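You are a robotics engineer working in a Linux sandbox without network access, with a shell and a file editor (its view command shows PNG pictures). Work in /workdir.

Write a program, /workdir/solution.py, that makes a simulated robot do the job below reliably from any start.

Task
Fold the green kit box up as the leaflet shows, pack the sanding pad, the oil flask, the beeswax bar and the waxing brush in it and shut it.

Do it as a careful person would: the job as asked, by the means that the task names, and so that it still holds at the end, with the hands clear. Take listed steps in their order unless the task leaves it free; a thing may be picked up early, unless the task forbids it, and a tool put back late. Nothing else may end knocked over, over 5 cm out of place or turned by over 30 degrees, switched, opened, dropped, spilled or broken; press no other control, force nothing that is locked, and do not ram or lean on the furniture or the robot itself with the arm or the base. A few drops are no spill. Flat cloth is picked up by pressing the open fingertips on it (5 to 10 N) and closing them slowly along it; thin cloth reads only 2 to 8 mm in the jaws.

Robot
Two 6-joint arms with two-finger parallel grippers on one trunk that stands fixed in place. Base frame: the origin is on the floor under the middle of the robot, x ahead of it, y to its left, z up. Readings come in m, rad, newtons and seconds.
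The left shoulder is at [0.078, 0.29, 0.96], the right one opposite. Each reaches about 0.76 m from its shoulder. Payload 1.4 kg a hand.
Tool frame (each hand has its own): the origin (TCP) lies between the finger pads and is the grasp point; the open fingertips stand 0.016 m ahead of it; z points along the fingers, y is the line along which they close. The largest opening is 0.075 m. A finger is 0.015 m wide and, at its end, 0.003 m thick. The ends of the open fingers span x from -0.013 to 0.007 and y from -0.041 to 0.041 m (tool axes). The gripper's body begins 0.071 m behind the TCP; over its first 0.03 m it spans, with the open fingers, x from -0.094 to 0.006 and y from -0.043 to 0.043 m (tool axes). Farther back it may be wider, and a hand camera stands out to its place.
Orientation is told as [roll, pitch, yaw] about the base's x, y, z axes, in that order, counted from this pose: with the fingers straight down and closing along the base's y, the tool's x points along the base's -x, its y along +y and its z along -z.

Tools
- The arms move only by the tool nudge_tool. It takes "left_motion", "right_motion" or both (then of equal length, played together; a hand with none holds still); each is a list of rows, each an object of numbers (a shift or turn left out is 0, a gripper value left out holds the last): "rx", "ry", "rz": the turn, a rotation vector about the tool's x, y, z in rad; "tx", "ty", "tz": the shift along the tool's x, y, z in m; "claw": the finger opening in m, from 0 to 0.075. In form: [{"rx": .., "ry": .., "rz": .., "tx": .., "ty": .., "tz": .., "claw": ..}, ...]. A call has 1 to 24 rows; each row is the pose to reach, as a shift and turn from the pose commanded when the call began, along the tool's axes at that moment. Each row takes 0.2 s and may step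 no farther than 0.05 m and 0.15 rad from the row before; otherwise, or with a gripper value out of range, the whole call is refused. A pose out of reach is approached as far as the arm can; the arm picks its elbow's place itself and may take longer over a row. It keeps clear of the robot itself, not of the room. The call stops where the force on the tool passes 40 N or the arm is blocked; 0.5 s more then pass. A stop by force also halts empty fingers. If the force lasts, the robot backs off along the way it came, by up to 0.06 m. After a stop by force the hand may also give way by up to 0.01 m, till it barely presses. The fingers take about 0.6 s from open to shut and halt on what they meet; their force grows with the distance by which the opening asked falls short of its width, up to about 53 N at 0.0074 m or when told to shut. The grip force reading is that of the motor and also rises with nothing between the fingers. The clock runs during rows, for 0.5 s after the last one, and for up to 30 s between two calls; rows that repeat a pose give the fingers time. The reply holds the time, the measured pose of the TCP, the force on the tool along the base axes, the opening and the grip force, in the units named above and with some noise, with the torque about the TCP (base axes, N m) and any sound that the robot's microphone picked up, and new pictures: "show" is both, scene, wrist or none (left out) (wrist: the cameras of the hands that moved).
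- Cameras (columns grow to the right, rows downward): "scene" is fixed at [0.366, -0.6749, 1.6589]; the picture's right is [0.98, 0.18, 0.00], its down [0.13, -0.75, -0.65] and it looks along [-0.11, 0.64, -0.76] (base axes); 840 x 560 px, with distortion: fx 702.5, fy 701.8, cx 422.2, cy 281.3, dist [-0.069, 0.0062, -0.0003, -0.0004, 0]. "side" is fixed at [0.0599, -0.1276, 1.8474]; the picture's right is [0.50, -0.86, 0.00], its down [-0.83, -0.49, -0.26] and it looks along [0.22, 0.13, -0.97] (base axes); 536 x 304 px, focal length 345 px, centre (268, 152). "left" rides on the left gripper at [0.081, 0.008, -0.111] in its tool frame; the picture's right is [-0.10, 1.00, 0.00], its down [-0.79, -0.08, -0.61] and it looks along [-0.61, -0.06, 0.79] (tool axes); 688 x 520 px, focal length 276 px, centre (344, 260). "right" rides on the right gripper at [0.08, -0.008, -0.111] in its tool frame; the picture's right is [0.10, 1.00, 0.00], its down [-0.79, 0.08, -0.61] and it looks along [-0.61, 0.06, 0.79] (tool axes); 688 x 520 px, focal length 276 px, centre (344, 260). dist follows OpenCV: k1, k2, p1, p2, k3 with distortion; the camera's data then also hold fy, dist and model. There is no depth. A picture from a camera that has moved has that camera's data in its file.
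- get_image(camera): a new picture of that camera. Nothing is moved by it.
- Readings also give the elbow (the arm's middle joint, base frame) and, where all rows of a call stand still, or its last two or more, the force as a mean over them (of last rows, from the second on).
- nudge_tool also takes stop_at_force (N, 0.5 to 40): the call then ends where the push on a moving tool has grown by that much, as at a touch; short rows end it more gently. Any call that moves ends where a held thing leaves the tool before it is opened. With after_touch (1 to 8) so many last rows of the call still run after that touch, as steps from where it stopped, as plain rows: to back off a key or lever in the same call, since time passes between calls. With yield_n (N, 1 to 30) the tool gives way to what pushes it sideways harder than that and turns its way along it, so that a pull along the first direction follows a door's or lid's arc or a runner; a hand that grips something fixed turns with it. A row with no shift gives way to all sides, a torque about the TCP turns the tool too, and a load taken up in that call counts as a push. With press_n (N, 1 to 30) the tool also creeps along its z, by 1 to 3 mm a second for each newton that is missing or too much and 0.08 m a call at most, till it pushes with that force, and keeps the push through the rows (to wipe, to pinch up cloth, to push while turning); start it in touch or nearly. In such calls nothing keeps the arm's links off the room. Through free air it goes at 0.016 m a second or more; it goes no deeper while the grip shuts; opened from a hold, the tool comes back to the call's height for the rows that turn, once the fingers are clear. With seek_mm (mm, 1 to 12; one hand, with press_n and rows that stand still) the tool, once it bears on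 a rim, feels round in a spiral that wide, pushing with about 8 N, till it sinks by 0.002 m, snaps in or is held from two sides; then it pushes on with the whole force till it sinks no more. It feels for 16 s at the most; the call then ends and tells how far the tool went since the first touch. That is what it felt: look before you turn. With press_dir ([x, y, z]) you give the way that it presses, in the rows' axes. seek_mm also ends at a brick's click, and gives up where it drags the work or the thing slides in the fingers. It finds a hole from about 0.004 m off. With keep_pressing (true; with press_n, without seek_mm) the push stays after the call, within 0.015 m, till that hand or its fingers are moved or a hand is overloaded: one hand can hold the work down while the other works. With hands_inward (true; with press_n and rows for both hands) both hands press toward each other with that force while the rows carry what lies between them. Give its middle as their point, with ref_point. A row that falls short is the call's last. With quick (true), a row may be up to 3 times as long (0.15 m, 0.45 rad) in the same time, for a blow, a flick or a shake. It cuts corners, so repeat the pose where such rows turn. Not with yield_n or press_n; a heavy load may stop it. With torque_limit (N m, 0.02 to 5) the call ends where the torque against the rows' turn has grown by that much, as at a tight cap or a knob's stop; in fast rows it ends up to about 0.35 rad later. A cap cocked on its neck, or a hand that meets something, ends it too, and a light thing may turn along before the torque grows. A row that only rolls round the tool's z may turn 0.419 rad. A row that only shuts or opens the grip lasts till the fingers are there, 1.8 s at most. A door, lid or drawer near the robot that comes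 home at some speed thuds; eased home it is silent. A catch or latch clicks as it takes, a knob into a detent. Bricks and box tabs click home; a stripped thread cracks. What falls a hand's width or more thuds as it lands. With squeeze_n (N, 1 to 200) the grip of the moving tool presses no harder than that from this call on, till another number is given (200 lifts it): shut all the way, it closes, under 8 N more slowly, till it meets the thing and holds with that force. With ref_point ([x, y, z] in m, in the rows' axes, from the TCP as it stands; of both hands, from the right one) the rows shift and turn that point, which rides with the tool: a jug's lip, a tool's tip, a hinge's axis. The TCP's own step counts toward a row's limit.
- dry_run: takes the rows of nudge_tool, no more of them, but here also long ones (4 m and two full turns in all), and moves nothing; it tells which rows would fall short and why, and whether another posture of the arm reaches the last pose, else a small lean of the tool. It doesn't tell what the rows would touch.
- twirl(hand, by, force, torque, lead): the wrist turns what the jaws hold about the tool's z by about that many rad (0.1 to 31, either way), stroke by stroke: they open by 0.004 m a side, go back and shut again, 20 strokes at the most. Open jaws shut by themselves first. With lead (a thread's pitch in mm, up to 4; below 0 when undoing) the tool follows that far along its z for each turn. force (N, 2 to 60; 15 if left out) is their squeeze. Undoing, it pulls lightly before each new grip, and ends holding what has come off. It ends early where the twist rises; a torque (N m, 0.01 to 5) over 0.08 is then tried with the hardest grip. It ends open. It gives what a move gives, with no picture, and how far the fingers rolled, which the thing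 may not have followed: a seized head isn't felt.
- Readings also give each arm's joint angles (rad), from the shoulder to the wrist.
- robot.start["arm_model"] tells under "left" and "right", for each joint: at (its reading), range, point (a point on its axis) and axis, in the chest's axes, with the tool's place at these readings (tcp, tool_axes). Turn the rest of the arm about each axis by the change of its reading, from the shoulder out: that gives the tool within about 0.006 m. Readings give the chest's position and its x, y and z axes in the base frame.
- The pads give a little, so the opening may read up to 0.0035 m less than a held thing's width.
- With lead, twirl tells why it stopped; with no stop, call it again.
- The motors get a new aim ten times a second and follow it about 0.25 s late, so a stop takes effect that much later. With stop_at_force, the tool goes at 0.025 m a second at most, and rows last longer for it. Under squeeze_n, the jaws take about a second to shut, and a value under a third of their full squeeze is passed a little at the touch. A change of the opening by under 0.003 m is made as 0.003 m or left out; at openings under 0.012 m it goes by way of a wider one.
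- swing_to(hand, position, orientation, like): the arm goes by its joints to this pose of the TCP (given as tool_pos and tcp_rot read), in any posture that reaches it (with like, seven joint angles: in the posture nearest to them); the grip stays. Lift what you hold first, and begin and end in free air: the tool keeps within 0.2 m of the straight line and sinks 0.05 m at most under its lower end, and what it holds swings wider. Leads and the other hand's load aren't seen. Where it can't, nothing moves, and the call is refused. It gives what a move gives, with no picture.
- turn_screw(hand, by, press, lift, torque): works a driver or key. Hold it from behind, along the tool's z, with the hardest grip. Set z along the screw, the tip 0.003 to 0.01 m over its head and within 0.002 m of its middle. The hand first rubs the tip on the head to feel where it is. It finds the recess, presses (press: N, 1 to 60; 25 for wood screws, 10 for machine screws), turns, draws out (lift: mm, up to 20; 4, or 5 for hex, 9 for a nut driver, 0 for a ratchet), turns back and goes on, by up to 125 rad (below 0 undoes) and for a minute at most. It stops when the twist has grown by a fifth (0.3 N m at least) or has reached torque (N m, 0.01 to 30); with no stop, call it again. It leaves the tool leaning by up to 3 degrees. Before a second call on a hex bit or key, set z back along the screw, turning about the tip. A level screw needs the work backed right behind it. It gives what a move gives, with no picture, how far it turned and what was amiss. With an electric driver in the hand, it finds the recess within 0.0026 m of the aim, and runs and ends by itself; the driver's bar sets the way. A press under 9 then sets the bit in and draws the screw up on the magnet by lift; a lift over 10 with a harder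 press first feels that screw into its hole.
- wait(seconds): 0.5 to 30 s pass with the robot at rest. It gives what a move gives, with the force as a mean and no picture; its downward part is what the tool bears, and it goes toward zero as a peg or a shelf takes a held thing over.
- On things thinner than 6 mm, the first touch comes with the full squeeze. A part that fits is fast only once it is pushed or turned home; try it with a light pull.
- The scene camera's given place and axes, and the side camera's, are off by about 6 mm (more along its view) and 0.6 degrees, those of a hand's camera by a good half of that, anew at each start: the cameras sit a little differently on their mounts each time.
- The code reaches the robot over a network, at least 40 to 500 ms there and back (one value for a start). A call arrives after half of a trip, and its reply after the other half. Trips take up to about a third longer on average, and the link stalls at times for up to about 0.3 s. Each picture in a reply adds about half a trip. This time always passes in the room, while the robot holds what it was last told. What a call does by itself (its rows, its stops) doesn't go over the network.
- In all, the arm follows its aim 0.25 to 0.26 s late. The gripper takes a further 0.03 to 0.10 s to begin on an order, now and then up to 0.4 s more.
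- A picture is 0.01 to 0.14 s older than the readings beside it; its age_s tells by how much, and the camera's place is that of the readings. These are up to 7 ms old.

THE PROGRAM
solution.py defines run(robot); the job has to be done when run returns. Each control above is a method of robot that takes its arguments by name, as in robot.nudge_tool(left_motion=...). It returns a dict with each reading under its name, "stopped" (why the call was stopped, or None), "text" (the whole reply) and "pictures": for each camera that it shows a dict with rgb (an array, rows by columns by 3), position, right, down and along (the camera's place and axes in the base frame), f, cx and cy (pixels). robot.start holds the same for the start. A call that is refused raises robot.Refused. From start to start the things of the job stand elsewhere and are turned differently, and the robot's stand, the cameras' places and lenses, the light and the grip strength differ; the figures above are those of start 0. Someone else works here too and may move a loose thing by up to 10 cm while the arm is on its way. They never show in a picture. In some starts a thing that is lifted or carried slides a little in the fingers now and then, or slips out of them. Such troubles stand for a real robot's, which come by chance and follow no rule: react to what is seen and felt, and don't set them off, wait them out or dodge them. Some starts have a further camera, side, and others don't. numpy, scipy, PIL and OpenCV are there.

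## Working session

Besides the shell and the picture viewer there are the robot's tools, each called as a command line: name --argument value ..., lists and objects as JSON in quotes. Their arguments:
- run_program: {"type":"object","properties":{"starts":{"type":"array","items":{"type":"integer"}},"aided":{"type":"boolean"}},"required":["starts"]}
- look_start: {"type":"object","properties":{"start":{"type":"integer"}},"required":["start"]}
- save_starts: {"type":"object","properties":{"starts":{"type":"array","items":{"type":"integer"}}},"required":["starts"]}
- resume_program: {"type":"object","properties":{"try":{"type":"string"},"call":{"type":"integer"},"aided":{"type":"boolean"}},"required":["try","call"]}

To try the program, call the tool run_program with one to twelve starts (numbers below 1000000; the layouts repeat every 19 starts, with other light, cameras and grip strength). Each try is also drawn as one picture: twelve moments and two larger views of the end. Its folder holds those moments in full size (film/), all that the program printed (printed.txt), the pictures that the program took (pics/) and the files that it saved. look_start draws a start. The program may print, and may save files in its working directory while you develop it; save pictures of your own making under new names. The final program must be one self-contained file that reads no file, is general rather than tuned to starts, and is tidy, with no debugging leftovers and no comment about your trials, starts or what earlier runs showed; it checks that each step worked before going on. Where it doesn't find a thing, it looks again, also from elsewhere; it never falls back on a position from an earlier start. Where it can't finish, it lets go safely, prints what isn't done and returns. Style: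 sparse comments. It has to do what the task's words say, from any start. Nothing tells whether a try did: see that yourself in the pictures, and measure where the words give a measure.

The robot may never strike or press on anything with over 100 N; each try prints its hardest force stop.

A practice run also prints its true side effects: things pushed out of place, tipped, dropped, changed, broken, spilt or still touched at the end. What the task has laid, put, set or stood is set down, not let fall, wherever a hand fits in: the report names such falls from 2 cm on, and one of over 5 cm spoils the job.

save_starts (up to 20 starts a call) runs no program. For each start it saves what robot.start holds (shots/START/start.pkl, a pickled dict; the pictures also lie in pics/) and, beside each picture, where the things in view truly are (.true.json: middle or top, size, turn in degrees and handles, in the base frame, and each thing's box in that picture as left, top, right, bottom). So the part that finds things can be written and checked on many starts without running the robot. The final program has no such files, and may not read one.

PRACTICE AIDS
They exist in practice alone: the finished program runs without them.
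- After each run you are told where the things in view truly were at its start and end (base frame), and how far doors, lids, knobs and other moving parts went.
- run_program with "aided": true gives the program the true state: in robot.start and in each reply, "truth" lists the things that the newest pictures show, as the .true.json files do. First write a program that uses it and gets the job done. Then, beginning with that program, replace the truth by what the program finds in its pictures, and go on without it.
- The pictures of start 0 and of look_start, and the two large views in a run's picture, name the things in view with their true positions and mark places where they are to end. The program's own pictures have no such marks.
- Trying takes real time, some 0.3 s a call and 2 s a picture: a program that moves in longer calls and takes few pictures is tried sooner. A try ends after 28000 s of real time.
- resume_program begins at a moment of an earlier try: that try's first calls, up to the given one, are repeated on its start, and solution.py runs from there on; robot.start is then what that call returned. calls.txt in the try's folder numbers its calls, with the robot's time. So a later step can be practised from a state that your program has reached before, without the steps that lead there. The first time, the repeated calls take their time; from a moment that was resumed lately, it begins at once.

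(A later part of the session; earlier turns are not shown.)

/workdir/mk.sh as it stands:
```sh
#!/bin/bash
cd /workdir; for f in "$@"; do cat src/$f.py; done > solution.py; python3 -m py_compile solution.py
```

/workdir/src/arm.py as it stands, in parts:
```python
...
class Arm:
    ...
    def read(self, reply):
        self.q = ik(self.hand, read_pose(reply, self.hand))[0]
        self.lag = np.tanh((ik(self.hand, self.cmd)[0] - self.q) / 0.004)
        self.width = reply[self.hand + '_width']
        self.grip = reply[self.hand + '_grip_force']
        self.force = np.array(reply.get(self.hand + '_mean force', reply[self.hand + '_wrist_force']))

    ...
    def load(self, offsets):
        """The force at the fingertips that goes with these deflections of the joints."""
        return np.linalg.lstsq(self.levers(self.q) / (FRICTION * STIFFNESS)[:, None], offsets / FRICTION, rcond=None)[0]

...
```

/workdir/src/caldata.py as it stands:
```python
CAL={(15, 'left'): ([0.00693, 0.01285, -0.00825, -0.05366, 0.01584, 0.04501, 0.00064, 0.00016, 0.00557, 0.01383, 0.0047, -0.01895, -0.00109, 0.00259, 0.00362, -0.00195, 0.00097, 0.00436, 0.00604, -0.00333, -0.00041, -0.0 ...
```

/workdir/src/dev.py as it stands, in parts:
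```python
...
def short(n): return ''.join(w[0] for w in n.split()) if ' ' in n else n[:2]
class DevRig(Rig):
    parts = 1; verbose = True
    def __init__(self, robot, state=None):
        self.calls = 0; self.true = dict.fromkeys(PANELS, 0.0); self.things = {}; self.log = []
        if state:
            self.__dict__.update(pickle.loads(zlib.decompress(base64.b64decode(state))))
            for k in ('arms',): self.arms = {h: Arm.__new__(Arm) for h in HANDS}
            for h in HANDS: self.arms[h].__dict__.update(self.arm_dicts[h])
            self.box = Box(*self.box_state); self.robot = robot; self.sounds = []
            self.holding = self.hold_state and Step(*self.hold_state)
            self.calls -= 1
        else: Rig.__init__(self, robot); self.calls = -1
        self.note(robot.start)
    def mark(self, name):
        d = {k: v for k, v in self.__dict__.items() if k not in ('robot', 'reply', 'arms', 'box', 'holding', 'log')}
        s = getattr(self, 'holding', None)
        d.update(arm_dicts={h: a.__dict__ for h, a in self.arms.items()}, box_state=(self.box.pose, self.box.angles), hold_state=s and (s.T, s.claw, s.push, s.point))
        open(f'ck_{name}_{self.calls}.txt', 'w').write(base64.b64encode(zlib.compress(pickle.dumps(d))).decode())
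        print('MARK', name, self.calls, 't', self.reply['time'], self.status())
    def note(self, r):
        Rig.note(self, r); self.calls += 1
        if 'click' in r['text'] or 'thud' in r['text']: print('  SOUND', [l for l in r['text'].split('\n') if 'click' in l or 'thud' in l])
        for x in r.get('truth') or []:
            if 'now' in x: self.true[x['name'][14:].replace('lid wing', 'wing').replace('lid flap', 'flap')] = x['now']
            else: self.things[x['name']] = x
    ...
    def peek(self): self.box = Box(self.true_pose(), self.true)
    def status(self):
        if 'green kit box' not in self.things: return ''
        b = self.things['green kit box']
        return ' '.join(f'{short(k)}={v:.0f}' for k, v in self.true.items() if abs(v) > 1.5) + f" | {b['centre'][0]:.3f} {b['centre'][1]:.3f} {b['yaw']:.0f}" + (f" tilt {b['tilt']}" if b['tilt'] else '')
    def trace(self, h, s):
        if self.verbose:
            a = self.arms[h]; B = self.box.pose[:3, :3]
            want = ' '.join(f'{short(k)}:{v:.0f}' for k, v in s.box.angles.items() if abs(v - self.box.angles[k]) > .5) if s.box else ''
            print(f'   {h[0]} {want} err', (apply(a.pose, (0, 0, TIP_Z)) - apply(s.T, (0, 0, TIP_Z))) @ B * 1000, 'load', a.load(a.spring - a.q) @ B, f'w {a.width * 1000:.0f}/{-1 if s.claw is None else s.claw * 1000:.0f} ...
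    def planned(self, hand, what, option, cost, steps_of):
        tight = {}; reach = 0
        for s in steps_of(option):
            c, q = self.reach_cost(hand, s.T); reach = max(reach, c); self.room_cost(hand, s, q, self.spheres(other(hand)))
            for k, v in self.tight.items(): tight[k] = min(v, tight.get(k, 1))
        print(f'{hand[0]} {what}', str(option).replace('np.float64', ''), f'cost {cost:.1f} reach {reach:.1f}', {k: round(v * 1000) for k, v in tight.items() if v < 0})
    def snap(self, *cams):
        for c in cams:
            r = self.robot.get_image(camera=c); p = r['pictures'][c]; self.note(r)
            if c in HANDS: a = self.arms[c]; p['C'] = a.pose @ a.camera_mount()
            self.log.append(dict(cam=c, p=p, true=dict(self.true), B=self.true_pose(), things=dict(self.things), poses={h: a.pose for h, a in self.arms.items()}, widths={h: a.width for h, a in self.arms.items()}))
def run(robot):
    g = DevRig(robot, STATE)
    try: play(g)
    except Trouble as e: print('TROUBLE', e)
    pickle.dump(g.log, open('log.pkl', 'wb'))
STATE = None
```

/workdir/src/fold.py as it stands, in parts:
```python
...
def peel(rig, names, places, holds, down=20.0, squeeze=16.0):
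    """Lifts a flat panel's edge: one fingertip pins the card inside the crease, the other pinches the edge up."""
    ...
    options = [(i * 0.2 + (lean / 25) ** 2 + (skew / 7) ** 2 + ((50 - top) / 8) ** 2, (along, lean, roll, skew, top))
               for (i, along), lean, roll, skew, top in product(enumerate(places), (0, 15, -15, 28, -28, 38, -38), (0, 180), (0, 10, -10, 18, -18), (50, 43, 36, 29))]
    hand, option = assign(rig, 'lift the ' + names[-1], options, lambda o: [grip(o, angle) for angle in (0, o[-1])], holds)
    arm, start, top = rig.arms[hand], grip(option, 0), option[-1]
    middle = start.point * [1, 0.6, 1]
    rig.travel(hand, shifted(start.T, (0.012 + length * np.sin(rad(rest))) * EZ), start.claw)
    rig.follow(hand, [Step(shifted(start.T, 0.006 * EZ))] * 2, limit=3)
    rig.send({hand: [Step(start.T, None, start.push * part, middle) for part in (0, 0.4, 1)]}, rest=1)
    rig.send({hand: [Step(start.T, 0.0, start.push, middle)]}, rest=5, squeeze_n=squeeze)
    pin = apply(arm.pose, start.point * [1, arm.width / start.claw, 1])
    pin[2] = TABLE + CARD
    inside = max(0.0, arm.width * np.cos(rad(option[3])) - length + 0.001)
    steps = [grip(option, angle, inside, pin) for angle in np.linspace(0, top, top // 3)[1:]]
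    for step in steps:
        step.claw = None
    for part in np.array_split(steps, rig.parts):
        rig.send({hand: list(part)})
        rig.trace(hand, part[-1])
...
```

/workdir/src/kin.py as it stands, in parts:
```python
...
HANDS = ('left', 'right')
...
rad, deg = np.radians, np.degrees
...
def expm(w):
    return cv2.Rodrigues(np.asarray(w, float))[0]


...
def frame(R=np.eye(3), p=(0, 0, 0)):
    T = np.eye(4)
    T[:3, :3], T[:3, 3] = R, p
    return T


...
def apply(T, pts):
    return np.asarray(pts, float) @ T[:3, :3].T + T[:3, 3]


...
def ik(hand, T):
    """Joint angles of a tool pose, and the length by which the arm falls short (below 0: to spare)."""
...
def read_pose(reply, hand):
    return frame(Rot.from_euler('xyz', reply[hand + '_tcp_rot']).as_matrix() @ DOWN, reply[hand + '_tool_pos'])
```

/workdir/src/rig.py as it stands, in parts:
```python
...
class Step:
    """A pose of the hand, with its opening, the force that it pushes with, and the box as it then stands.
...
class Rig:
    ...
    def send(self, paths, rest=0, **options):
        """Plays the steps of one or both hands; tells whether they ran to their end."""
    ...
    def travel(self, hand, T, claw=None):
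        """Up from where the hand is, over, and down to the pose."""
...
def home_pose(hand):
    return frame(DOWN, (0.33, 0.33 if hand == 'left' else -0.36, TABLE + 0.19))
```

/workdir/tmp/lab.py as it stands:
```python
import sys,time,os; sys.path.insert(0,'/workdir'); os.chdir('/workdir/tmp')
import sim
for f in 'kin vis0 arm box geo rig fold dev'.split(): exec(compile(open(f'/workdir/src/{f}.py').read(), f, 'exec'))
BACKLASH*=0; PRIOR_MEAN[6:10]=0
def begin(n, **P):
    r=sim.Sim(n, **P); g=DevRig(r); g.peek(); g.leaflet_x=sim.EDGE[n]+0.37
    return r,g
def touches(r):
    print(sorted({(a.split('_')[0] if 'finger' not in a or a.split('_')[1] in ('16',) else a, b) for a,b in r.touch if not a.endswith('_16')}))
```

run_program --starts '[15]' --aided true

```text
start 15: the program ran to its end; ended at 128 s after 67 calls; force stops 1, the hardest at 40 N; side effects: care box is still touched; picture: runs/017_start15/film.png
truly, at the start (base frame, m): green kit box middle [0.437, 0.067, 0.741], turned 166.0 degrees; sanding pad middle [0.413, -0.312, 0.749], turned 79.0 degrees; green kit box inside top [0.437, 0.066, 0.743], turned 166.0 degrees; oil flask middle [0.683, -0.333, 0.749], turned 162.0 degrees; beeswax bar middle [0.541, -0.334, 0.749], turned 72.0 degrees; waxing brush middle [0.314, -0.339, 0.749], turned -85.0 degrees; green kit box right back ear middle [0.298, -0.001, 0.741], turned to 0.0 degrees (shut 90.0, open 0.0); green kit box right lid wing middle [0.285, -0.1, 0.741], turned to 0.0 degrees (shut 90.0, open 0.0); green kit box right side middle [0.322, 0.096, 0.741], turned to 0.0 degrees (shut 90.0, open 0.0); green kit box lid flap middle [0.368, -0.211, 0.741], turned to 0.0 degrees (shut 90.0, open 0.0); green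 kit box back wall middle [0.413, -0.031, 0.741], turned to -0.0 degrees (shut 90.0, open 0.0); green kit box lid middle [0.39, -0.123, 0.741], turned to -0.0 degrees (shut 90.0, open 0.0); green kit box right front ear middle [0.347, 0.193, 0.741], turned to -0.0 degrees (shut 90.0, open 0.0); green kit box left lid wing middle [0.493, -0.152, 0.741], turned to 0.0 degrees (shut 90.0, open 0.0); green kit box left back ear middle [0.527, -0.058, 0.741], turned to 0.0 degrees (shut 90.0, open 0.0); green kit box front wall middle [0.461, 0.165, 0.741], turned to -0.0 degrees (shut 90.0, open 0.0)
truly, at the end (base frame, m): green kit box middle [0.393, 0.119, 0.742], turned 146.0 degrees; sanding pad middle [0.413, -0.312, 0.749], turned 79.0 degrees; green kit box inside top [0.392, 0.118, 0.743], turned 146.0 degrees; oil flask middle [0.683, -0.333, 0.749], turned 162.0 degrees; beeswax bar middle [0.541, -0.334, 0.749], turned 72.0 degrees; waxing brush middle [0.314, -0.339, 0.749], turned -85.0 degrees; green kit box left side middle [0.49, 0.053, 0.749], turned to 17.2 degrees (shut 90.0, open 0.0); green kit box left front ear middle [0.546, 0.136, 0.749], turned to 0.1 degrees (shut 90.0, open 0.0); green kit box front wall middle [0.45, 0.202, 0.742], turned to 0.0 degrees (shut 90.0, open 0.0); green kit box left back ear middle [0.433, -0.029, 0.75], turned to 1.1 degrees (shut 90.0, open 0.0); green kit box wall top middle [0.467, 0.227, 0.742], turned to -0.0 degrees (shut 90.0, open 0.0); green kit box back wall middle [0.336, 0.036, 0.742], turned to -0.0 degrees (shut 90.0, open 0.0); green kit box inner wall middle [0.483, 0.251, 0.742], turned to -0.0 degrees (shut 90.0, open 0.0); green kit box right side middle [0.296, 0.185, 0.748], turned to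 13.1 degrees (shut 90.0, open 0.0); green kit box left lid wing middle [0.369, -0.106, 0.742], turned to 0.1 degrees (shut 90.0, open 0.0); green kit box right front ear middle [0.352, 0.268, 0.748], turned to -0.0 degrees (shut 90.0, open 0.0)
truly, parts that move: green kit box right back ear turns from 90 (shut) to 0 (open) degrees: 0 at the start, 0 to 0.4 on the way, 0.3 at the end; green kit box right lid wing turns from 90 (shut) to 0 (open) degrees: 0 at the start, 0 to 0.1 on the way, 0.1 at the end; green kit box right side turns from 90 (shut) to 0 (open) degrees: 0 at the start, 0 to 25 on the way, 13.1 at the end; green kit box lid flap turns from 90 (shut) to 0 (open) degrees: 0 at the start, 0 to 0 on the way, 0 at the end; green kit box back wall turns from 90 (shut) to 0 (open) degrees: -0 at the start, -0.1 to 0.1 on the way, -0 at the end; green kit box lid turns from 90 (shut) to 0 (open) degrees: -0 at the start, -0.1 to -0 on the way, -0 at the end; green kit box right front ear turns from 90 (shut) to 0 (open) degrees: -0 at the start, -0 to -0 on the way, -0 at the end; green kit box left lid wing turns from 90 (shut) to 0 (open) degrees: 0 at the start, 0 to 0.1 on the way, 0.1 at the end
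: the force on the tool passed its limit at 40 N (the readings are from after the stop); the commanded pose is now the measured one
stopped: stopped in row 17 (right hand): the arm was blocked (hand on something outside); the commanded pose is now the measured one
   r ls:50 err [ 4.9  0.5 -0.1] load [0. 0. 0.] w 44/-1 g 0 ls=16 rs=13 | 0.450 0.066 164
stopped: stopped in row 6 (right hand): the arm was blocked (hand on something outside); the commanded pose is now the measured one
False ls=16 rs=13 | 0.446 0.066 163
r fold the left side ((-0.05, 5, -42, 90), None) cost 0.7 reach 0.2 {}
   r  err [-4.8 -6.2 -1.9] load [ 3.   4.5 -1.4] w 0/-1 g 44 ls=16 rs=13 | 0.446 0.066 163
   r  err [-1.8 -3.1 -1. ] load [ 2.9  4.1 -1.4] w 0/-1 g 44 ls=16 rs=13 | 0.446 0.066 163
   r  err [ 6.2 -3.4 -0.6] load [ 2.1  4.2 -1.4] w 0/0 g 44 ls=16 rs=13 | 0.446 0.066 163
   r ls:25 err [ 0.3 -3.4 -7.7] load [0.8 3.  0.2] w 0/0 g 44 ls=17 rs=13 | 0.444 0.068 162
   r ls:34 err [ -5.   -4.8 -10.3] load [-0.5  3.7  0.4] w 0/0 g 43 ls=22 rs=13 | 0.439 0.071 161
   r ls:43 err [ -9.1  -5.9 -12. ] load [-1.2  4.6  0.1] w 0/0 g 44 ls=28 rs=13 | 0.435 0.074 159
   r ls:52 err [-14.7  -7.9 -17.1] load [-1.3  4.5  0.1] w 0/0 g 44 ls=29 rs=13 | 0.430 0.078 157
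   r ls:61 err [-13.4  -8.3 -19.8] load [-1.3  4.3  1. ] w 0/0 g 44 ls=30 rs=13 | 0.428 0.081 156
   r ls:70 err [-12.8  -8.8 -20.3] load [-1.   4.4  1.5] w 0/0 g 44 ls=32 rs=13 | 0.425 0.085 155
   r ls:79 err [-11.6  -9.3 -20. ] load [-0.7  4.2  2.1] w 0/0 g 44 ls=32 rs=13 | 0.421 0.089 153
   r ls:88 err [-20.8 -10.2 -21.6] load [-1.4  3.9  1.7] w 0/0 g 44 ls=30 rs=13 | 0.413 0.101 149
   r ls:97 err [-19.5 -11.4 -24.4] load [-0.1  3.6  2. ] w 0/0 g 44 ls=27 rs=13 | 0.410 0.107 146
   r ls:106 err [-16.9 -12.3 -25.6] load [1.3 3.7 1.6] w 0/0 g 44 ls=25 rs=13 | 0.409 0.109 145
   r ls:114 err [-10.3 -10.8 -21. ] load [2.  4.  1.1] w 0/0 g 44 ls=23 rs=13 | 0.409 0.109 145
   r ls:123 err [ -1.   -5.6 -11.1] load [1.8 3.3 0.9] w 0/0 g 44 ls=18 rs=13 | 0.409 0.109 145
   r ls:132 err [-2.7 -2.6 -9.6] load [2.1 2.4 1.8] w 0/0 g 44 ls=18 rs=13 | 0.403 0.113 145
   r ls:141 err [-4.  -1.5 -9.1] load [2.1 2.  1.9] w 0/0 g 44 ls=18 rs=13 | 0.397 0.117 146
   r ls:150 err [-4.3 -3.3 -8.4] load [2.1 2.5 1.4] w 0/0 g 44 ls=17 rs=13 | 0.394 0.119 146
   r ls:150 err [-4.6 -3.2 -8.5] load [2.1 2.4 1.5] w 0/0 g 44 ls=17 rs=13 | 0.394 0.119 146
MARK leftside 67 t 128.2 ls=17 rs=13 | 0.393 0.119 146
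TROUBLE no way to fold the right front ear
```

```bash
cd /workdir; head -50 runs/017_start15/printed.txt | cut -c1-200
```

```text
stopped: stopped in row 9 (right hand): the arm was blocked; the commanded pose is now the measured one
l lift the right side ((0, -15, 0, 0, 43), ('base', (0, -0.03), -118, 46, 90)) cost 1.2 reach 0.0 {}
   l  err [-2.  -1.2 -1.8] load [0.3 0.9 0.8] w 70/-1 g 0  | 0.438 0.068 166
   l  err [-1.9 -0.4 -1.2] load [ 0.7  0.5 -0.2] w 70/-1 g 0  | 0.438 0.068 166
   l rs:43 err [  9.    0.3 -13.4] load [ -2.4   0.5 -17.2] w 15/-1 g 0 rs=10 | 0.435 0.071 166
False rs=10 | 0.435 0.071 166
l fold the right side ((0, -15, -15, 0), None) cost -2.3 reach 0.0 {}
   l  err [-4.9 -0.3 -0.7] load [ 1.3 -0.3 -0.8] w 0/-1 g 41 rs=10 | 0.435 0.071 166
   l  err [-4.7 -0.3 -0.7] load [ 2.  -0.7 -1.9] w 0/-1 g 42 rs=10 | 0.435 0.071 166
   l  err [-12.1   0.   -0.8] load [ 5.  -3.2 -7.2] w 0/0 g 42 rs=10 | 0.435 0.071 166
   l rs:19 err [ 4.2 -0.1  1.4] load [ 3.6 -1.9 -2.5] w 0/0 g 42 rs=18 | 0.442 0.068 165
   l rs:28 err [7.3 1.7 0.9] load [ 3.7 -2.2 -2.4] w 0/0 g 41 rs=25 | 0.445 0.068 165
   l rs:37 err [19.6  0.9  7.7] load [ 2.1 -1.9 -2.4] w 0/0 g 41 rs=13 | 0.448 0.067 164
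   l rs:45 err [10.9  2.4  3.3] load [ 1.4 -2.1 -3.4] w 0/0 g 42 rs=13 | 0.448 0.067 164
   l rs:54 err [9.  1.1 1. ] load [ 1.2 -1.5 -2.3] w 0/0 g 41 rs=13 | 0.448 0.067 164
   l rs:63 err [ 7.6 -0.1  0.1] load [ 0.3 -0.3 -0.4] w 0/0 g 41 rs=13 | 0.448 0.067 164
   l rs:71 err [ 7.7 -0.8  0.1] load [-0.1  0.1  0. ] w 0/0 g 41 rs=13 | 0.448 0.067 164
   l rs:80 err [ 7.8 -1.3  0.1] load [-0.2  0.3  0.5] w 0/0 g 42 rs=13 | 0.448 0.067 164
   l rs:89 err [18.6 -1.8  5.5] load [0.5 0.3 0.5] w 0/0 g 41 rs=13 | 0.448 0.067 164
   l rs:98 err [ 9.1 -1.5 -0.1] load [ 0.3  0.1 -0.5] w 0/0 g 42 rs=13 | 0.448 0.067 164
   l rs:106 err [ 7.9 -2.5  0.1] load [-0.2  0.7  0.7] w 0/0 g 42 rs=13 | 0.448 0.067 164
   l rs:115 err [ 7.1 -1.9 -0.9] load [-0.1  0.5  0.4] w 0/0 g 41 rs=13 | 0.448 0.067 164
   l rs:124 err [ 6.8 -1.1 -0.5] load [ 0.2  0.  -0.2] w 0/0 g 42 rs=13 | 0.448 0.067 164
   l rs:133 err [ 7.7 -1.4 -1.1] load [0.2 0.2 0. ] w 0/0 g 41 rs=13 | 0.448 0.067 164
   l rs:141 err [ 7.4 -0.5 -0.4] load [ 0.9 -0.7 -1.7] w 0/0 g 41 rs=13 | 0.448 0.067 164
   l rs:150 err [ 7.1 -0.2 -0.3] load [ 1.2 -0.8 -1.8] w 0/0 g 41 rs=13 | 0.448 0.067 164
   l rs:150 err [ 7.2 -0.2 -0.3] load [ 1.2 -0.9 -1.8] w 0/0 g 41 rs=13 | 0.448 0.067 164
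MARK rightside 34 t 63.6 rs=13 | 0.448 0.067 164
r lift the left side ((-0.03, -38, 180, 0, 50), ('base', (0, 0.03), 153, 38, 225)) cost 3.3 reach 0.2 {}
   r  err [-6.6 -5.8 -2.9] load [1.4 2.5 1.4] w 70/-1 g 0 rs=13 | 0.448 0.067 164
   r  err [-0.8 -3.4 -6.2] load [0.9 2.2 2. ] w 70/-1 g 0 rs=13 | 0.448 0.067 164
stopped: stopped in row 1 (left hand): the force on the tool passed its limit at 40 N (the readings are from after the stop); the commanded pose is now the measured one
stopped: stopped in row 17 (right hand): the arm was blocked (hand on something outside); the commanded pose is now the measured one
   r ls:50 err [ 4.9  0.5 -0.1] load [0. 0. 0.] w 44/-1 g 0 ls=16 rs=13 | 0.450 0.066 164
stopped: stopped in row 6 (right hand): the arm was blocked (hand on something outside); the commanded pose is now the measured one
False ls=16 rs=13 | 0.446 0.066 163
r fold the left side ((-0.05, 5, -42, 90), None) cost 0.7 reach 0.2 {}
   r  err [-4.8 -6.2 -1.9] load [ 3.   4.5 -1.4] w 0/-1 g 44 ls=16 rs=13 | 0.446 0.066 163
   r  err [-1.8 -3.1 -1. ] load [ 2.9  4.1 -1.4] w 0/-1 g 44 ls=16 rs=13 | 0.446 0.066 163
   r  err [ 6.2 -3.4 -0.6] load [ 2.1  4.2 -1.4] w 0/0 g 44 ls=16 rs=13 | 0.446 0.066 163
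   r ls:25 err [ 0.3 -3.4 -7.7] load [0.8 3.  0.2] w 0/0 g 44 ls=17 rs=13 | 0.444 0.068 162
   r ls:34 err [ -5.   -4.8 -10.3] load [-0.5  3.7  0.4] w 0/0 g 43 ls=22 rs=13 | 0.439 0.071 161
   r ls:43 err [ -9.1  -5.9 -12. ] load [-1.2  4.6  0.1] w 0/0 g 44 ls=28 rs=13 | 0.435 0.074 159
   r ls:52 err [-14.7  -7.9 -17.1] load [-1.3  4.5  0.1] w 0/0 g 44 ls=29 rs=13 | 0.430 0.078 157
   r ls:61 err [-13.4  -8.3 -19.8] load [-1.3  4.3  1. ] w 0/0 g 44 ls=30 rs=13 | 0.428 0.081 156
   r ls:70 err [-12.8  -8.8 -20.3] load [-1.   4.4  1.5] w 0/0 g 44 ls=32 rs=13 | 0.425 0.085 155
   r ls:79 err [-11.6  -9.3 -20. ] load [-0.7  4.2  2.1] w 0/0 g 44 ls=32 rs=13 | 0.421 0.089 153
   r ls:88 err [-20.8 -10.2 -21.6] load [-1.4  3.9  1.7] w 0/0 g 44 ls=30 rs=13 | 0.413 0.101 149
   r ls:97 err [-19.5 -11.4 -24.4] load [-0.1  3.6  2. ] w 0/0 g 44 ls=27 rs=13 | 0.410 0.107 146
   r ls:106 err [-16.9 -12.3 -25.6] load [1.3 3.7 1.6] w 0/0 g 44 ls=25 rs=13 | 0.409 0.109 145
```

View /workdir/runs/017_start15/film.png

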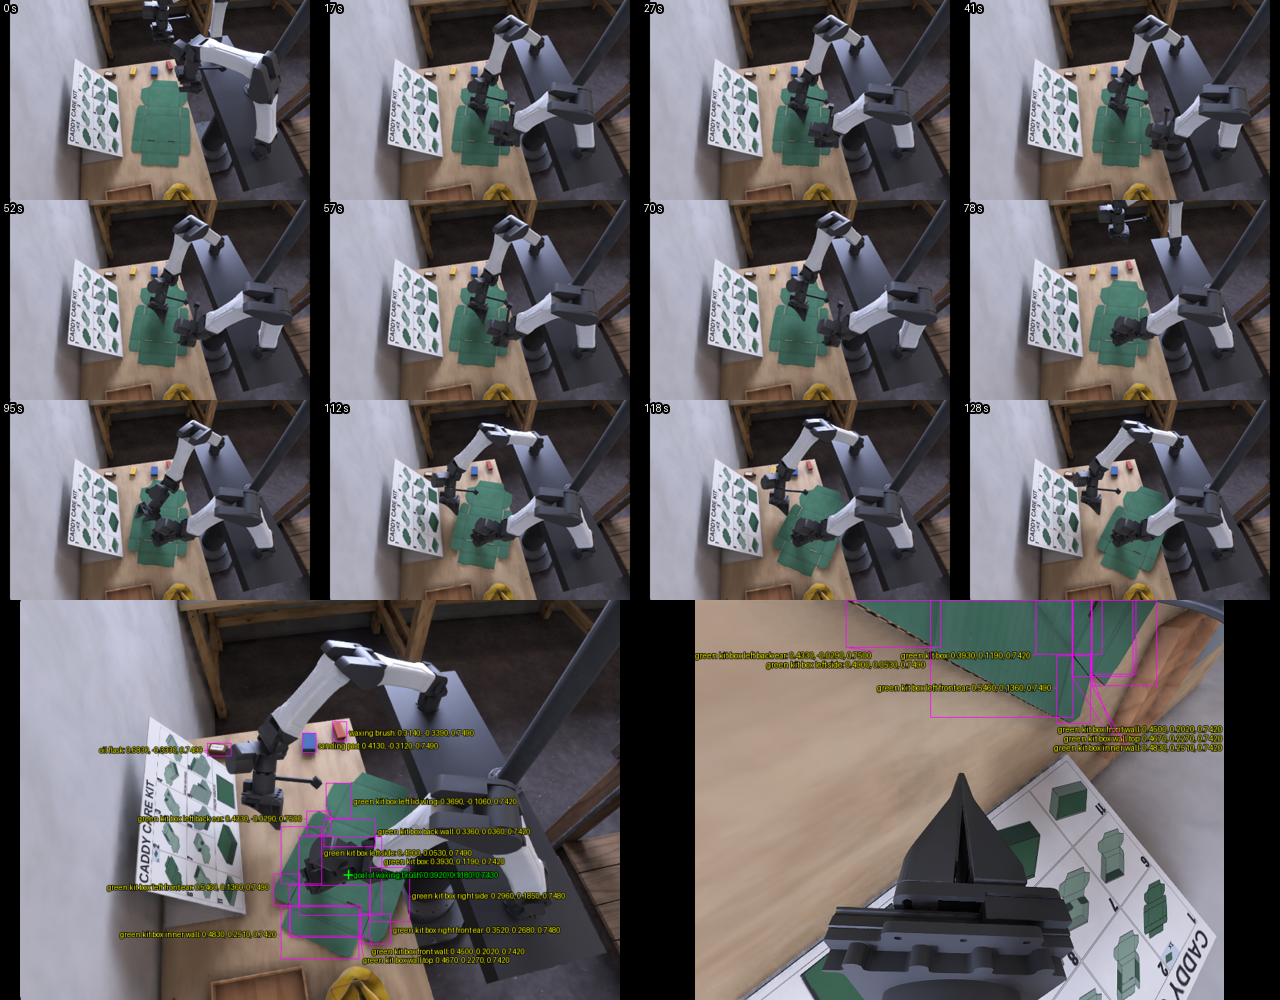

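```bash
cd /workdir; head -48 runs/017_start15/calls.txt | cut -c1-170; ls runs/017_start15 runs/017_start15/film; cat old/rig2.py 2>/dev/null | head -5; ls old
```

```text
1 3.1 s nudge_tool
2 4.5 s nudge_tool
3 9.0 s nudge_tool
4 12.1 s nudge_tool
5 17.0 s nudge_tool
6 18.0 s nudge_tool
7 19.0 s nudge_tool
8 20.6 s nudge_tool
9 27.4 s nudge_tool
10 32.4 s nudge_tool
11 34.2 s nudge_tool
12 35.9 s nudge_tool
13 40.6 s nudge_tool
14 41.5 s nudge_tool
15 42.5 s nudge_tool
16 43.4 s nudge_tool
17 44.5 s nudge_tool
18 45.4 s nudge_tool
19 46.6 s nudge_tool
20 47.6 s nudge_tool
21 48.6 s nudge_tool
22 49.5 s nudge_tool
23 50.7 s nudge_tool
24 51.6 s nudge_tool
25 52.7 s nudge_tool
26 53.7 s nudge_tool
27 54.6 s nudge_tool
28 55.5 s nudge_tool
29 56.4 s nudge_tool
30 57.4 s nudge_tool
31 58.3 s nudge_tool
32 59.2 s nudge_tool
33 60.2 s nudge_tool
34 63.6 s nudge_tool
35 70.4 s nudge_tool
36 74.3 s nudge_tool
37 78.1 s nudge_tool
38 80.0 s nudge_tool
39 85.5 s nudge_tool
40 86.5 s nudge_tool
41 87.4 s nudge_tool
42 89.3 s nudge_tool
43 90.4 s nudge_tool
44 95.0 s nudge_tool
45 97.5 s nudge_tool
46 99.7 s nudge_tool
47 106.1 s nudge_tool
48 107.1 s nudge_tool
runs/017_start15:
calls.txt
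ck_leftside_67.txt
ck_rightside_34.txt
film
film.png
log.pkl
pics
printed.txt
solution.py

runs/017_start15/film:
00_0s.png
01_17s.png
02_27s.png
03_41s.png
04_52s.png
05_57s.png
06_70s.png
07_78s.png
08_95s.png
09_112s.png
10_118s.png
11_128s.png

import pickle, base64, zlib
np.set_printoptions(precision=1, suppress=True, linewidth=170)
NAMES = {'left side': 'fs', 'right side': 'ns', 'left front ear': 'ffe', 'right front ear': 'nfe', 'left back ear': 'fbe', 'right back ear': 'nbe', 'front wall': 'fw', 'wall top': 'wt',
         'inner wall': 'iw', 'back wall': 'bw', 'lid': 'lid', 'left lid wing': 'fwing', 'right lid wing': 'nwing', 'lid flap': 'flap'}
e1.py
e2.py
e3.py
e4.py
e5.py
e6.py
e7.py
e8.py
geo.py
ops0.py
rig0.py
rig1.py
rig2.py
```

```bash
cd /workdir; cat src/rig2.py src/ops0.py | cut -c1-220
```

```text
import pickle, base64, zlib
np.set_printoptions(precision=1, suppress=True, linewidth=170)
NAMES = {'left side': 'fs', 'right side': 'ns', 'left front ear': 'ffe', 'right front ear': 'nfe', 'left back ear': 'fbe', 'right back ear': 'nbe', 'front wall': 'fw', 'wall top': 'wt',
         'inner wall': 'iw', 'back wall': 'bw', 'lid': 'lid', 'left lid wing': 'fwing', 'right lid wing': 'nwing', 'lid flap': 'flap'}
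class Rig:
    def __init__(self, robot, state=None):
        self.robot, self.last = robot, robot.start
        self.log = []; self.ang = dict.fromkeys(NAMES.values(), 0.0); self.calls = 0
        if state:
            arms, self.ang, self.calls, self.B = pickle.loads(zlib.decompress(base64.b64decode(state)))
            self.arms = {h: Arm.__new__(Arm) for h in HANDS}
            for h in HANDS: self.arms[h].__dict__.update(arms[h])
        else: self.arms = {h: Arm(h, robot.start) for h in HANDS}
        self.update(robot.start)

    def mark(self, name):
        open(f'ck_{name}_{self.calls}.txt', 'w').write(base64.b64encode(zlib.compress(pickle.dumps(({h: a.__dict__ for h, a in self.arms.items()}, self.ang, self.calls, self.B)))).decode())
        print('MARK', name, self.calls, self.last['time'])

    def update(self, r):
        for x in r.get('truth') or []:
            if 'now' in x: self.ang[NAMES[x['name'][14:]]] = x['now']
            if x['name'] == 'green kit box': self.box = x; self.B = box_frame(r['truth'])

    def send(self, paths, claws=None, hold=0, **kw):
        n = max(len(p) for p in paths.values())
        cmds = {}; jaws = {}
        for h, path in paths.items():
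            a = self.arms[h]; cmds[h] = []
            for T in (list(path) + [path[-1]] * (n + hold))[:n + hold]:
                T, *F = T if isinstance(T, tuple) else (T, None)
                q, short = a.joints_for(T)
                if short > -0.002 or (q < Q_LOW).any() or (q > Q_HIGH).any(): raise RuntimeError(f'LIMIT {h} {deg(q)} {short}')
                cmds[h].append(a.command_for(q, *F))
            c = (claws or {}).get(h)
            jaws[h] = [None] * (n + hold) if c is None else list(c) + [None] * (n + hold) if np.ndim(c) else [c] + [None] * (n + hold)
        steps = []; prev = {h: self.arms[h].cmd for h in paths}
        for i in range(n + hold):
            m = max(len(line(prev[h], cmds[h][i], 0.048, 0.145)) for h in paths)
            steps += [{h: (between(prev[h], cmds[h][i], (j + 1) / m), jaws[h][i]) for h in paths} for j in range(m)]
            prev = {h: cmds[h][i] for h in paths}
        for k in range(0, len(steps), 24):
            args = {}
            for h in paths:
                a = self.arms[h]; rows = []
                for st in steps[k:k + 24]:
                    D = inv(a.cmd) @ st[h][0]
                    rows.append(dict(zip(('tx', 'ty', 'tz', 'rx', 'ry', 'rz'), map(float, np.r_[D[:3, 3], logm(D[:3, :3])]))))
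                    if st[h][1] is not None: rows[-1]['claw'] = a.claw = float(st[h][1])
                args[h + '_motion'] = rows
                a.cmd = st[h][0]
            self.last = self.robot.nudge_tool(**args, **kw); self.calls += 1
            if self.last['stopped']:
                print('STOP', self.last['stopped'][:90])
                for h in paths: self.arms[h].resync(self.last)
            for a in self.arms.values(): a.read(self.last)
            self.update(self.last)
            extra = [l for l in self.last['text'].split('\n') if not l.startswith(('left_', 'right_', 'time', 'chest')) and l.strip() and 'stopped' not in l]
            if any(w in ' '.join(extra) for w in ('sound', 'heard', 'click', 'thud')): print(extra)
            if self.last['stopped']: return False
        return True

    def go(self, h, T, claw=None, step=0.03, **kw):
        return self.send({h: line(self.arms[h].goal, T, step)}, {h: claw}, **kw)

    def joint_go(self, h, T, claw=None):
        a = self.arms[h]; q0, q1 = a.aim, a.joints_for(T)[0]
        m = int(np.abs(q1 - q0).max() / 0.1) + 1
        return self.send({h: [a.true_pose(q0 + (q1 - q0) * (i + 1) / m, np.zeros(6)) for i in range(m)]}, {h: claw})

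    def snap(self, *cams):
        for c in cams:
            r = self.robot.get_image(camera=c); p = r['pictures'][c]
            if c in HANDS: a = self.arms[c]; p['C'] = a.pose @ a.camera_mount()
            self.update(r); self.calls += 1
            self.log.append(dict(cam=c, p=p, truth=r.get('truth'), ang=dict(self.ang), B=self.B, poses={h: a.pose for h, a in self.arms.items()}, widths={h: a.width for h, a in self.arms.items()}))

    def save(self):
        pickle.dump(self.log, open('log.pkl', 'wb'))

    def angles(self):
        b = self.box
        return ' '.join(f'{k}={v:.0f}' for k, v in self.ang.items() if abs(v) > 1.5) + f" | {b['centre'][0]} {b['centre'][1]} {b['yaw']:.0f}" + (f" tilt {b['tilt']}" if b['tilt'] else '')

    def tip(self, h, s=0):
        a = self.arms[h]
        return apply(inv(self.B) @ a.pose, [0, s * a.width / 2, TIP_Z]) * 1000

    def rep(self, tag, h, s=0):
        a = self.arms[h]
        print(tag, self.tip(h, s), self.tip(h, -s) if s else '', 'F', a.force @ self.B[:3, :3], 'grip', self.last[h + '_grip_force'], self.angles())

def rpy(r, p, y): return Rot.from_euler('xyz', rad([r, p, y])).as_matrix() @ DOWN
def rot(axis, a): return expm(np.asarray(axis, float) * rad(a))
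def up(T, d): return frame(T[:3, :3], T[:3, 3] + d * EZ)
def run(robot):
    g = Rig(robot, STATE)
    try: play(g)
    except RuntimeError as e: print(e)
    g.save()
STATE = None

def drag(g, h, R, B2):
    a = g.arms[h]; B = g.B; own = (0.005, 0, TIP_Z)
    g.joint_go(h, B @ at_point(R, [0, 0.0, 0.06]), 0.075)
    g.go(h, B @ at_point(R, [0, 0.0, 0.01]))
    T = at_point(R, [0, 0, 0.003])
    g.send({h: [B @ T, (B @ T, -3 * EZ)]}, hold=1)
    grip = inv(B) @ a.pose
    G = B2
    for it in range(3):
        g.send({h: [(b @ T, -3 * EZ) for b in line(B, G, 0.012, 0.05)]}, hold=1); g.rep('dragged', h, 1)
        now = a.pose @ inv(grip); B = G
        yaw = logm(B2[:3, :3] @ now[:3, :3].T)[2]
        G = frame(expm(EZ * yaw) @ G[:3, :3], G[:3, 3] + np.r_[(B2 - now)[:2, 3], 0])
    g.send({h: [g.B @ T, up(g.B @ T, 0.01), up(g.B @ T, 0.04)]}); g.rep('left it', h, 1)

def jlift(g, h, Y, lean, sq, down, tops, gap=0.005, out=1):
    a = g.arms[h]; B = g.B; w = 0.075
    RR = lambda al: rot(EY, -out * al) @ rot(EX, -lean) @ tool(-EZ, x=EY)
    s = out * (1 if RR(0)[0, 1] > 0 else -1); tx = 0.005 if lean > 3 else -0.003
    R = RR(-2.3); X = out * (0.1446 + gap)
    O = (tx, s * w / 2, TIP_Z)
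    g.go(h, B @ at_point(R, [X, Y, 0.03], O), w)
    g.go(h, B @ at_point(R, [X, Y, 0.008], O), hold=1)
    T = B @ at_point(R, [X, Y, 0.0], O); mid = (tx, -s * 0.025, TIP_Z)
    g.send({h: [T, (T, -0.4 * down * EZ), (T, -down * EZ, mid)]}, hold=1); g.rep(f'J lean {lean} sq {sq} down {down}', h, s)
    g.send({h: [(T, -down * EZ, mid)]}, {h: 0.0}, hold=6, squeeze_n=sq); g.rep(' squeeze', h, s)
    pin = apply(inv(B) @ a.pose, (tx, -s * a.width / 2, TIP_Z)); pin[2] = 0.003; d = a.width - 0.052
    def at(th):
        ex, ez = d + 0.053 * np.cos(rad(th)), 0.053 * np.sin(rad(th))
        own = (tx, -s * np.hypot(ex, ez) / 2, TIP_Z)
        return (B @ at_point(RR(deg(np.arctan2(ez, ex)) - 2.3), pin, own), -down * EZ, own)
    last = 0; key = 'fs' if out > 0 else 'ns'
    for t in tops:
        g.send({h: [at(u) for u in np.linspace(last, t, int((t - last) / 4) + 2)[1:]]}); g.rep(f' th {t}', h, s); last = t
        if g.ang[key] < 3: break
    g.send({h: [at(last)]}, {h: 0.075}, hold=2)
    T = at(last)[0]
    g.send({h: [T, up(T, 0.015), up(T, 0.035)]}); print(' up', g.angles())
```

```bash
cd /workdir; python3 - <<'E'
import cv2,numpy as np
ims=[cv2.imread(f'runs/017_start15/film/{n}.png') for n in ('01_17s','02_27s','03_41s','04_52s','08_95s','07_78s')]
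print(ims[0].shape)
ims=[cv2.resize(i[170:480,300:660],None,fx=1.5,fy=1.5,interpolation=cv2.INTER_CUBIC) for i in ims]
cv2.imwrite('tmp/a.png',np.vstack([np.hstack(ims[:3]),np.hstack(ims[3:])]))
E
```

```text
(400, 640, 3)
```

View /workdir/tmp/a.png

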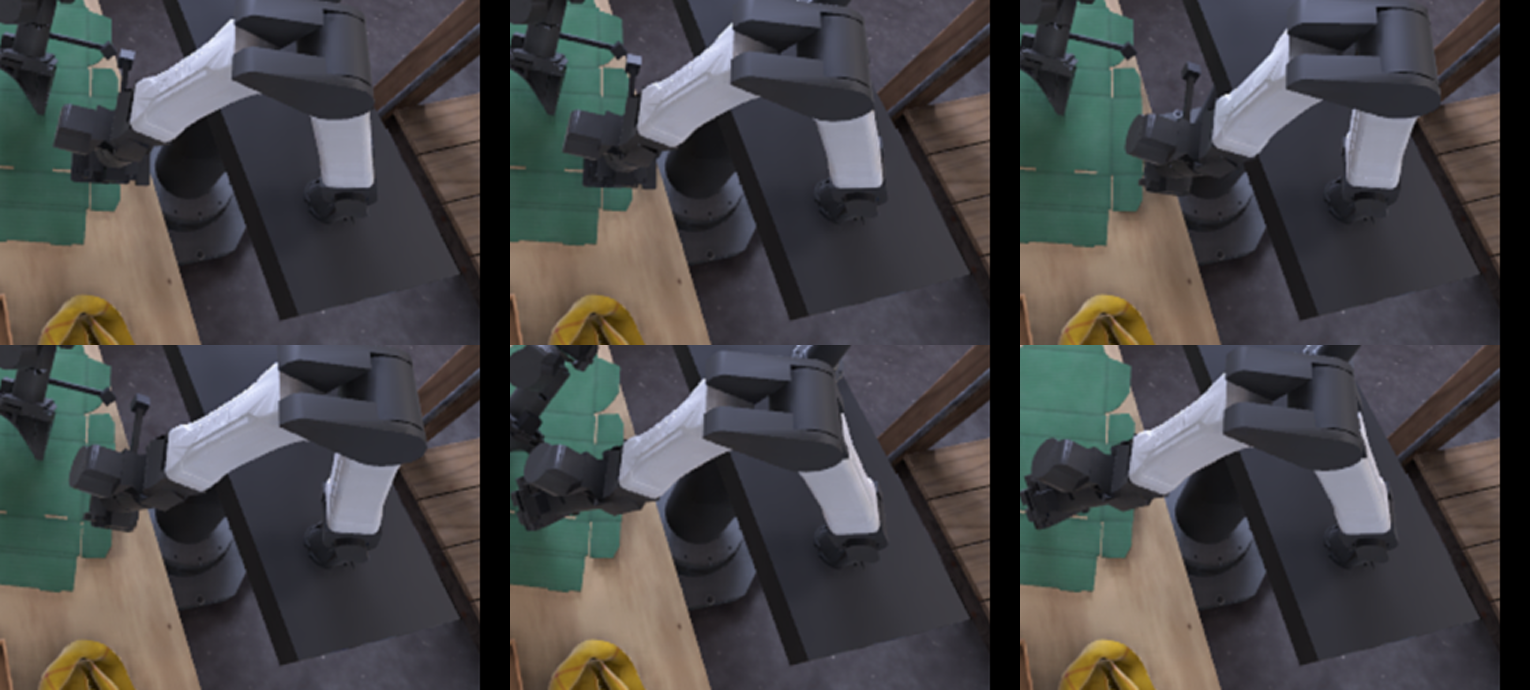

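```bash
cd /workdir; cat > tmp/t.py <<'E'
exec(open('/workdir/tmp/lab.py').read())
for n in range(19):
    st=pickle.load(open(f'/workdir/shots/{n}/start.pkl','rb'))
    print(n, *[(np.round(st[h+'_tool_pos'],2).tolist(), deg(ik(h,read_pose(st,h))[0]).round().astype(int).tolist()) for h in HANDS])
r,g=begin(15)
orig=r.nudge_tool
def spy(**k):
    for h in HANDS:
        for row in k.get(h+'_motion',[]):
            T=r.cmd[h]@frame(expm([row['r'+c] for c in 'xyz']),[row['t'+c] for c in 'xyz']); print(h,T[:3,3]*1000,deg(ik(h,T)[0]),row.get('claw'))
    return orig(**k)
r.nudge_tool=spy
g.travel('left', home_pose('left')); g.travel('right', home_pose('right'))
E
python3 tmp/t.py
```

```text
0 ([0.3, 0.14, 0.98], [-28, 11, 92, 76, 0, -28]) ([0.32, -0.53, 0.95], [-37, 24, 82, 74, 0, -37])
1 ([0.27, 0.01, 0.95], [-48, 25, 80, 74, 0, -48]) ([0.31, -0.24, 0.99], [11, 6, 97, 77, 0, 11])
2 ([0.27, 0.03, 0.99], [-47, 22, 75, 82, 0, -46]) ([0.32, -0.24, 0.98], [12, 7, 96, 76, 0, 12])
3 ([0.33, 0.07, 0.95], [-36, 25, 80, 74, 0, -36]) ([0.38, -0.27, 0.95], [4, 20, 87, 72, 0, 4])
4 ([0.31, 0.12, 1.0], [-31, 15, 83, 81, 1, -31]) ([0.27, -0.46, 1.0], [-33, 6, 93, 81, 0, -33])
5 ([0.33, 0.08, 0.95], [-35, 23, 83, 74, 0, -35]) ([0.34, -0.2, 0.95], [17, 14, 95, 71, 0, 17])
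6 ([0.3, 0.14, 1.01], [-29, 12, 86, 82, 1, -29]) ([0.32, -0.53, 0.95], [-37, 24, 82, 74, 1, -36])
7 ([0.36, 0.16, 0.95], [-22, 21, 85, 73, 0, -21]) ([0.31, -0.54, 0.95], [-38, 24, 82, 74, 1, -38])
8 ([0.3, 0.14, 1.01], [-30, 14, 81, 86, 0, -29]) ([0.27, -0.45, 1.01], [-30, 5, 91, 83, 0, -30])
9 ([0.27, 0.0, 0.95], [-49, 27, 78, 75, 0, -49]) ([0.34, -0.39, 0.95], [-16, 15, 94, 71, 0, -17])
10 ([0.27, 0.04, 0.95], [-46, 20, 87, 72, 0, -45]) ([0.31, -0.25, 0.95], [10, 5, 106, 69, 0, 10])
11 ([0.32, 0.09, 0.95], [-34, 22, 85, 73, 0, -34]) ([0.35, -0.18, 0.95], [19, 18, 90, 72, 0, 19])
12 ([0.26, 0.08, 1.0], [-42, 13, 86, 81, 0, -42]) ([0.33, -0.21, 0.95], [16, 13, 97, 70, 0, 16])
13 ([0.3, 0.15, 1.01], [-28, 10, 87, 82, 0, -28]) ([0.26, -0.46, 1.0], [-33, 5, 96, 79, 0, -32])
14 ([0.27, 0.03, 0.95], [-47, 22, 84, 73, 0, -47]) ([0.22, -0.5, 0.99], [-44, 4, 98, 78, 0, -44])
15 ([0.27, -0.02, 0.95], [-51, 30, 72, 77, 0, -51]) ([0.32, -0.34, 0.95], [-8, 8, 102, 69, 0, -9])
16 ([0.27, 0.0, 0.95], [-49, 26, 78, 75, 0, -49]) ([0.32, -0.23, 0.95], [13, 9, 101, 70, 0, 13])
17 ([0.27, 0.06, 0.95], [-44, 17, 91, 72, 0, -44]) ([0.33, -0.27, 0.95], [5, 8, 102, 70, 0, 5])
18 ([0.27, 0.03, 0.99], [-47, 23, 74, 83, 0, -47]) ([0.34, -0.26, 1.0], [7, 11, 88, 81, 0, 7])
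left [271.2 -15.7 952.7] [-50.9  30.4  72.2  77.3   0.4 -50.5] None
left [299.   22.2 953.2] [-44.4  27.5  76.4  75.5   0.2 -43.9] None
left [320.6  60.7 951.6] [-38.1  25.3  80.   74.2   0.1 -37.7] None
left [336.9 100.7 949.6] [-31.9  23.1  83.6  72.8   0.  -31.5] None
left [348.  141.4 947.3] [-25.6  20.9  87.1  71.4  -0.1 -25.2] None
left [353.9 182.3 944.7] [-19.3  18.6  90.7  70.   -0.2 -19. ] None
left [354.7 222.4 941.7] [-13.1  16.4  94.3  68.7  -0.3 -12.8] None
left [350.5 261.2 938.4] [-6.8 14.2 97.9 67.3 -0.3 -6.6] None
left [341.9 298.2 934.7] [ -0.5  12.  101.5  65.9  -0.4  -0.4] None
left [329.  332.7 930.7] [  5.7   9.8 105.1  64.5  -0.4   5.9] None
left [329.  332.7 930.7] [  5.7   9.8 105.1  64.5  -0.4   5.9] None
right [ 322.2 -343.5  951.4] [ -8.2   8.2 102.3  69.3  -0.3  -8.9] None
right [ 328.  -362.5  924.6] [-11.1  12.1 104.1  64.7   0.4 -11.2] None
right [ 328.  -362.5  924.6] [-11.1  12.1 104.1  64.7   0.4 -11.2] None
```

```bash
cd /workdir; python3 - <<'E'
s=open('src/dev.py').read()
s=s.replace("class DevRig(Rig):","""class Spy:
    def __init__(self, robot, g): self.robot, self.g, self.start, self.Refused = robot, g, robot.start, robot.Refused; self.cmd = {h: g.arms[h].cmd for h in HANDS}
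    def get_image(self, **k): return self.robot.get_image(**k)
    def wait(self, **k): return self.robot.wait(**k)
    def nudge_tool(self, **k):
        rows = {h: [(self.cmd[h] @ frame(expm([w['r' + c] for c in 'xyz']), [w['t' + c] for c in 'xyz']), w.get('claw')) for w in k[h + '_motion']] for h in HANDS if h + '_motion' in k}
        r = self.robot.nudge_tool(**k)
        for h in rows: self.cmd[h] = read_pose(r, h) if r['stopped'] else rows[h][-1][0]
        self.g.record.append(dict(call=self.g.calls + 1, rows=rows, opt={a: b for a, b in k.items() if 'motion' not in a}, reply={a: b for a, b in r.items() if a != 'pictures'}))
        if r['stopped']:
            for h in rows: print('  STOP call', self.g.calls + 1, h, 'rows', len(rows[h]), 'q', deg(ik(h, read_pose(r, h))[0]), 'last', deg(ik(h, rows[h][-1][0])[0]))
        return r
class DevRig(Rig):""")
s=s.replace("        self.note(robot.start)\n","        self.record = []; self.robot = Spy(robot, self)\n        self.note(robot.start)\n")
s=s.replace("('robot', 'reply', 'arms', 'box', 'holding', 'log')","('robot', 'reply', 'arms', 'box', 'holding', 'log', 'record')")
s=s.replace("    pickle.dump(g.log, open('log.pkl', 'wb'))","    finally:\n        pickle.dump(g.log, open('log.pkl', 'wb')); pickle.dump((g.record, {h: a.__dict__ for h, a in g.arms.items()}), open('record.pkl', 'wb'))")
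s=s.replace("    def planned(","""    def held_state(self):
        if self.holder:
            a = self.arms[self.holder]; print('   holder', self.holder, 'tip err', (apply(a.pose, self.holding.point) - apply(self.holding.T, self.holding.point)) * 1000, 'load', a.load(a.spring - a.q), 'F', a.force)
    def planned(""")
s=s.replace("        tight = {}; reach = 0\n","        tight = {}; reach = 0; self.held_state()\n")
open('src/dev.py','w').write(s)
s=open('src/fold.py').read()
s=s.replace("""    rig.send({hand: [Step(start.T, 0.0, start.push, middle)]}, rest=5, squeeze_n=squeeze)
""","""    rig.trace(hand, start); rig.snap(hand)
    rig.send({hand: [Step(start.T, 0.0, start.push, middle)]}, rest=5, squeeze_n=squeeze)
    rig.trace(hand, start); rig.snap(hand)
""")
open('src/fold.py','w').write(s)
E
cat > src/p2.py <<'E'

BASE=[('base',s) for s in ((0,-0.03),(0,0.03),(0,-0.05),(0,0.05),(0,0))]
def play(g):
    for h in HANDS: g.arms[h].x=np.array(CAL[15,h][0])
    g.peek(); g.leaflet_x=0.268+0.37; g.parts=3; g.verbose=True
    g.travel('left', home_pose('left')); g.travel('right', home_pose('right'))
    print(peel(g,['right side'],[0,0.03,-0.03,0.055,-0.055],BASE), g.status()); g.held_state(); g.snap('right','scene')
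E
./mk.sh kin vis0 arm box geo rig fold dev caldata p2
```

```text
(no output)
```

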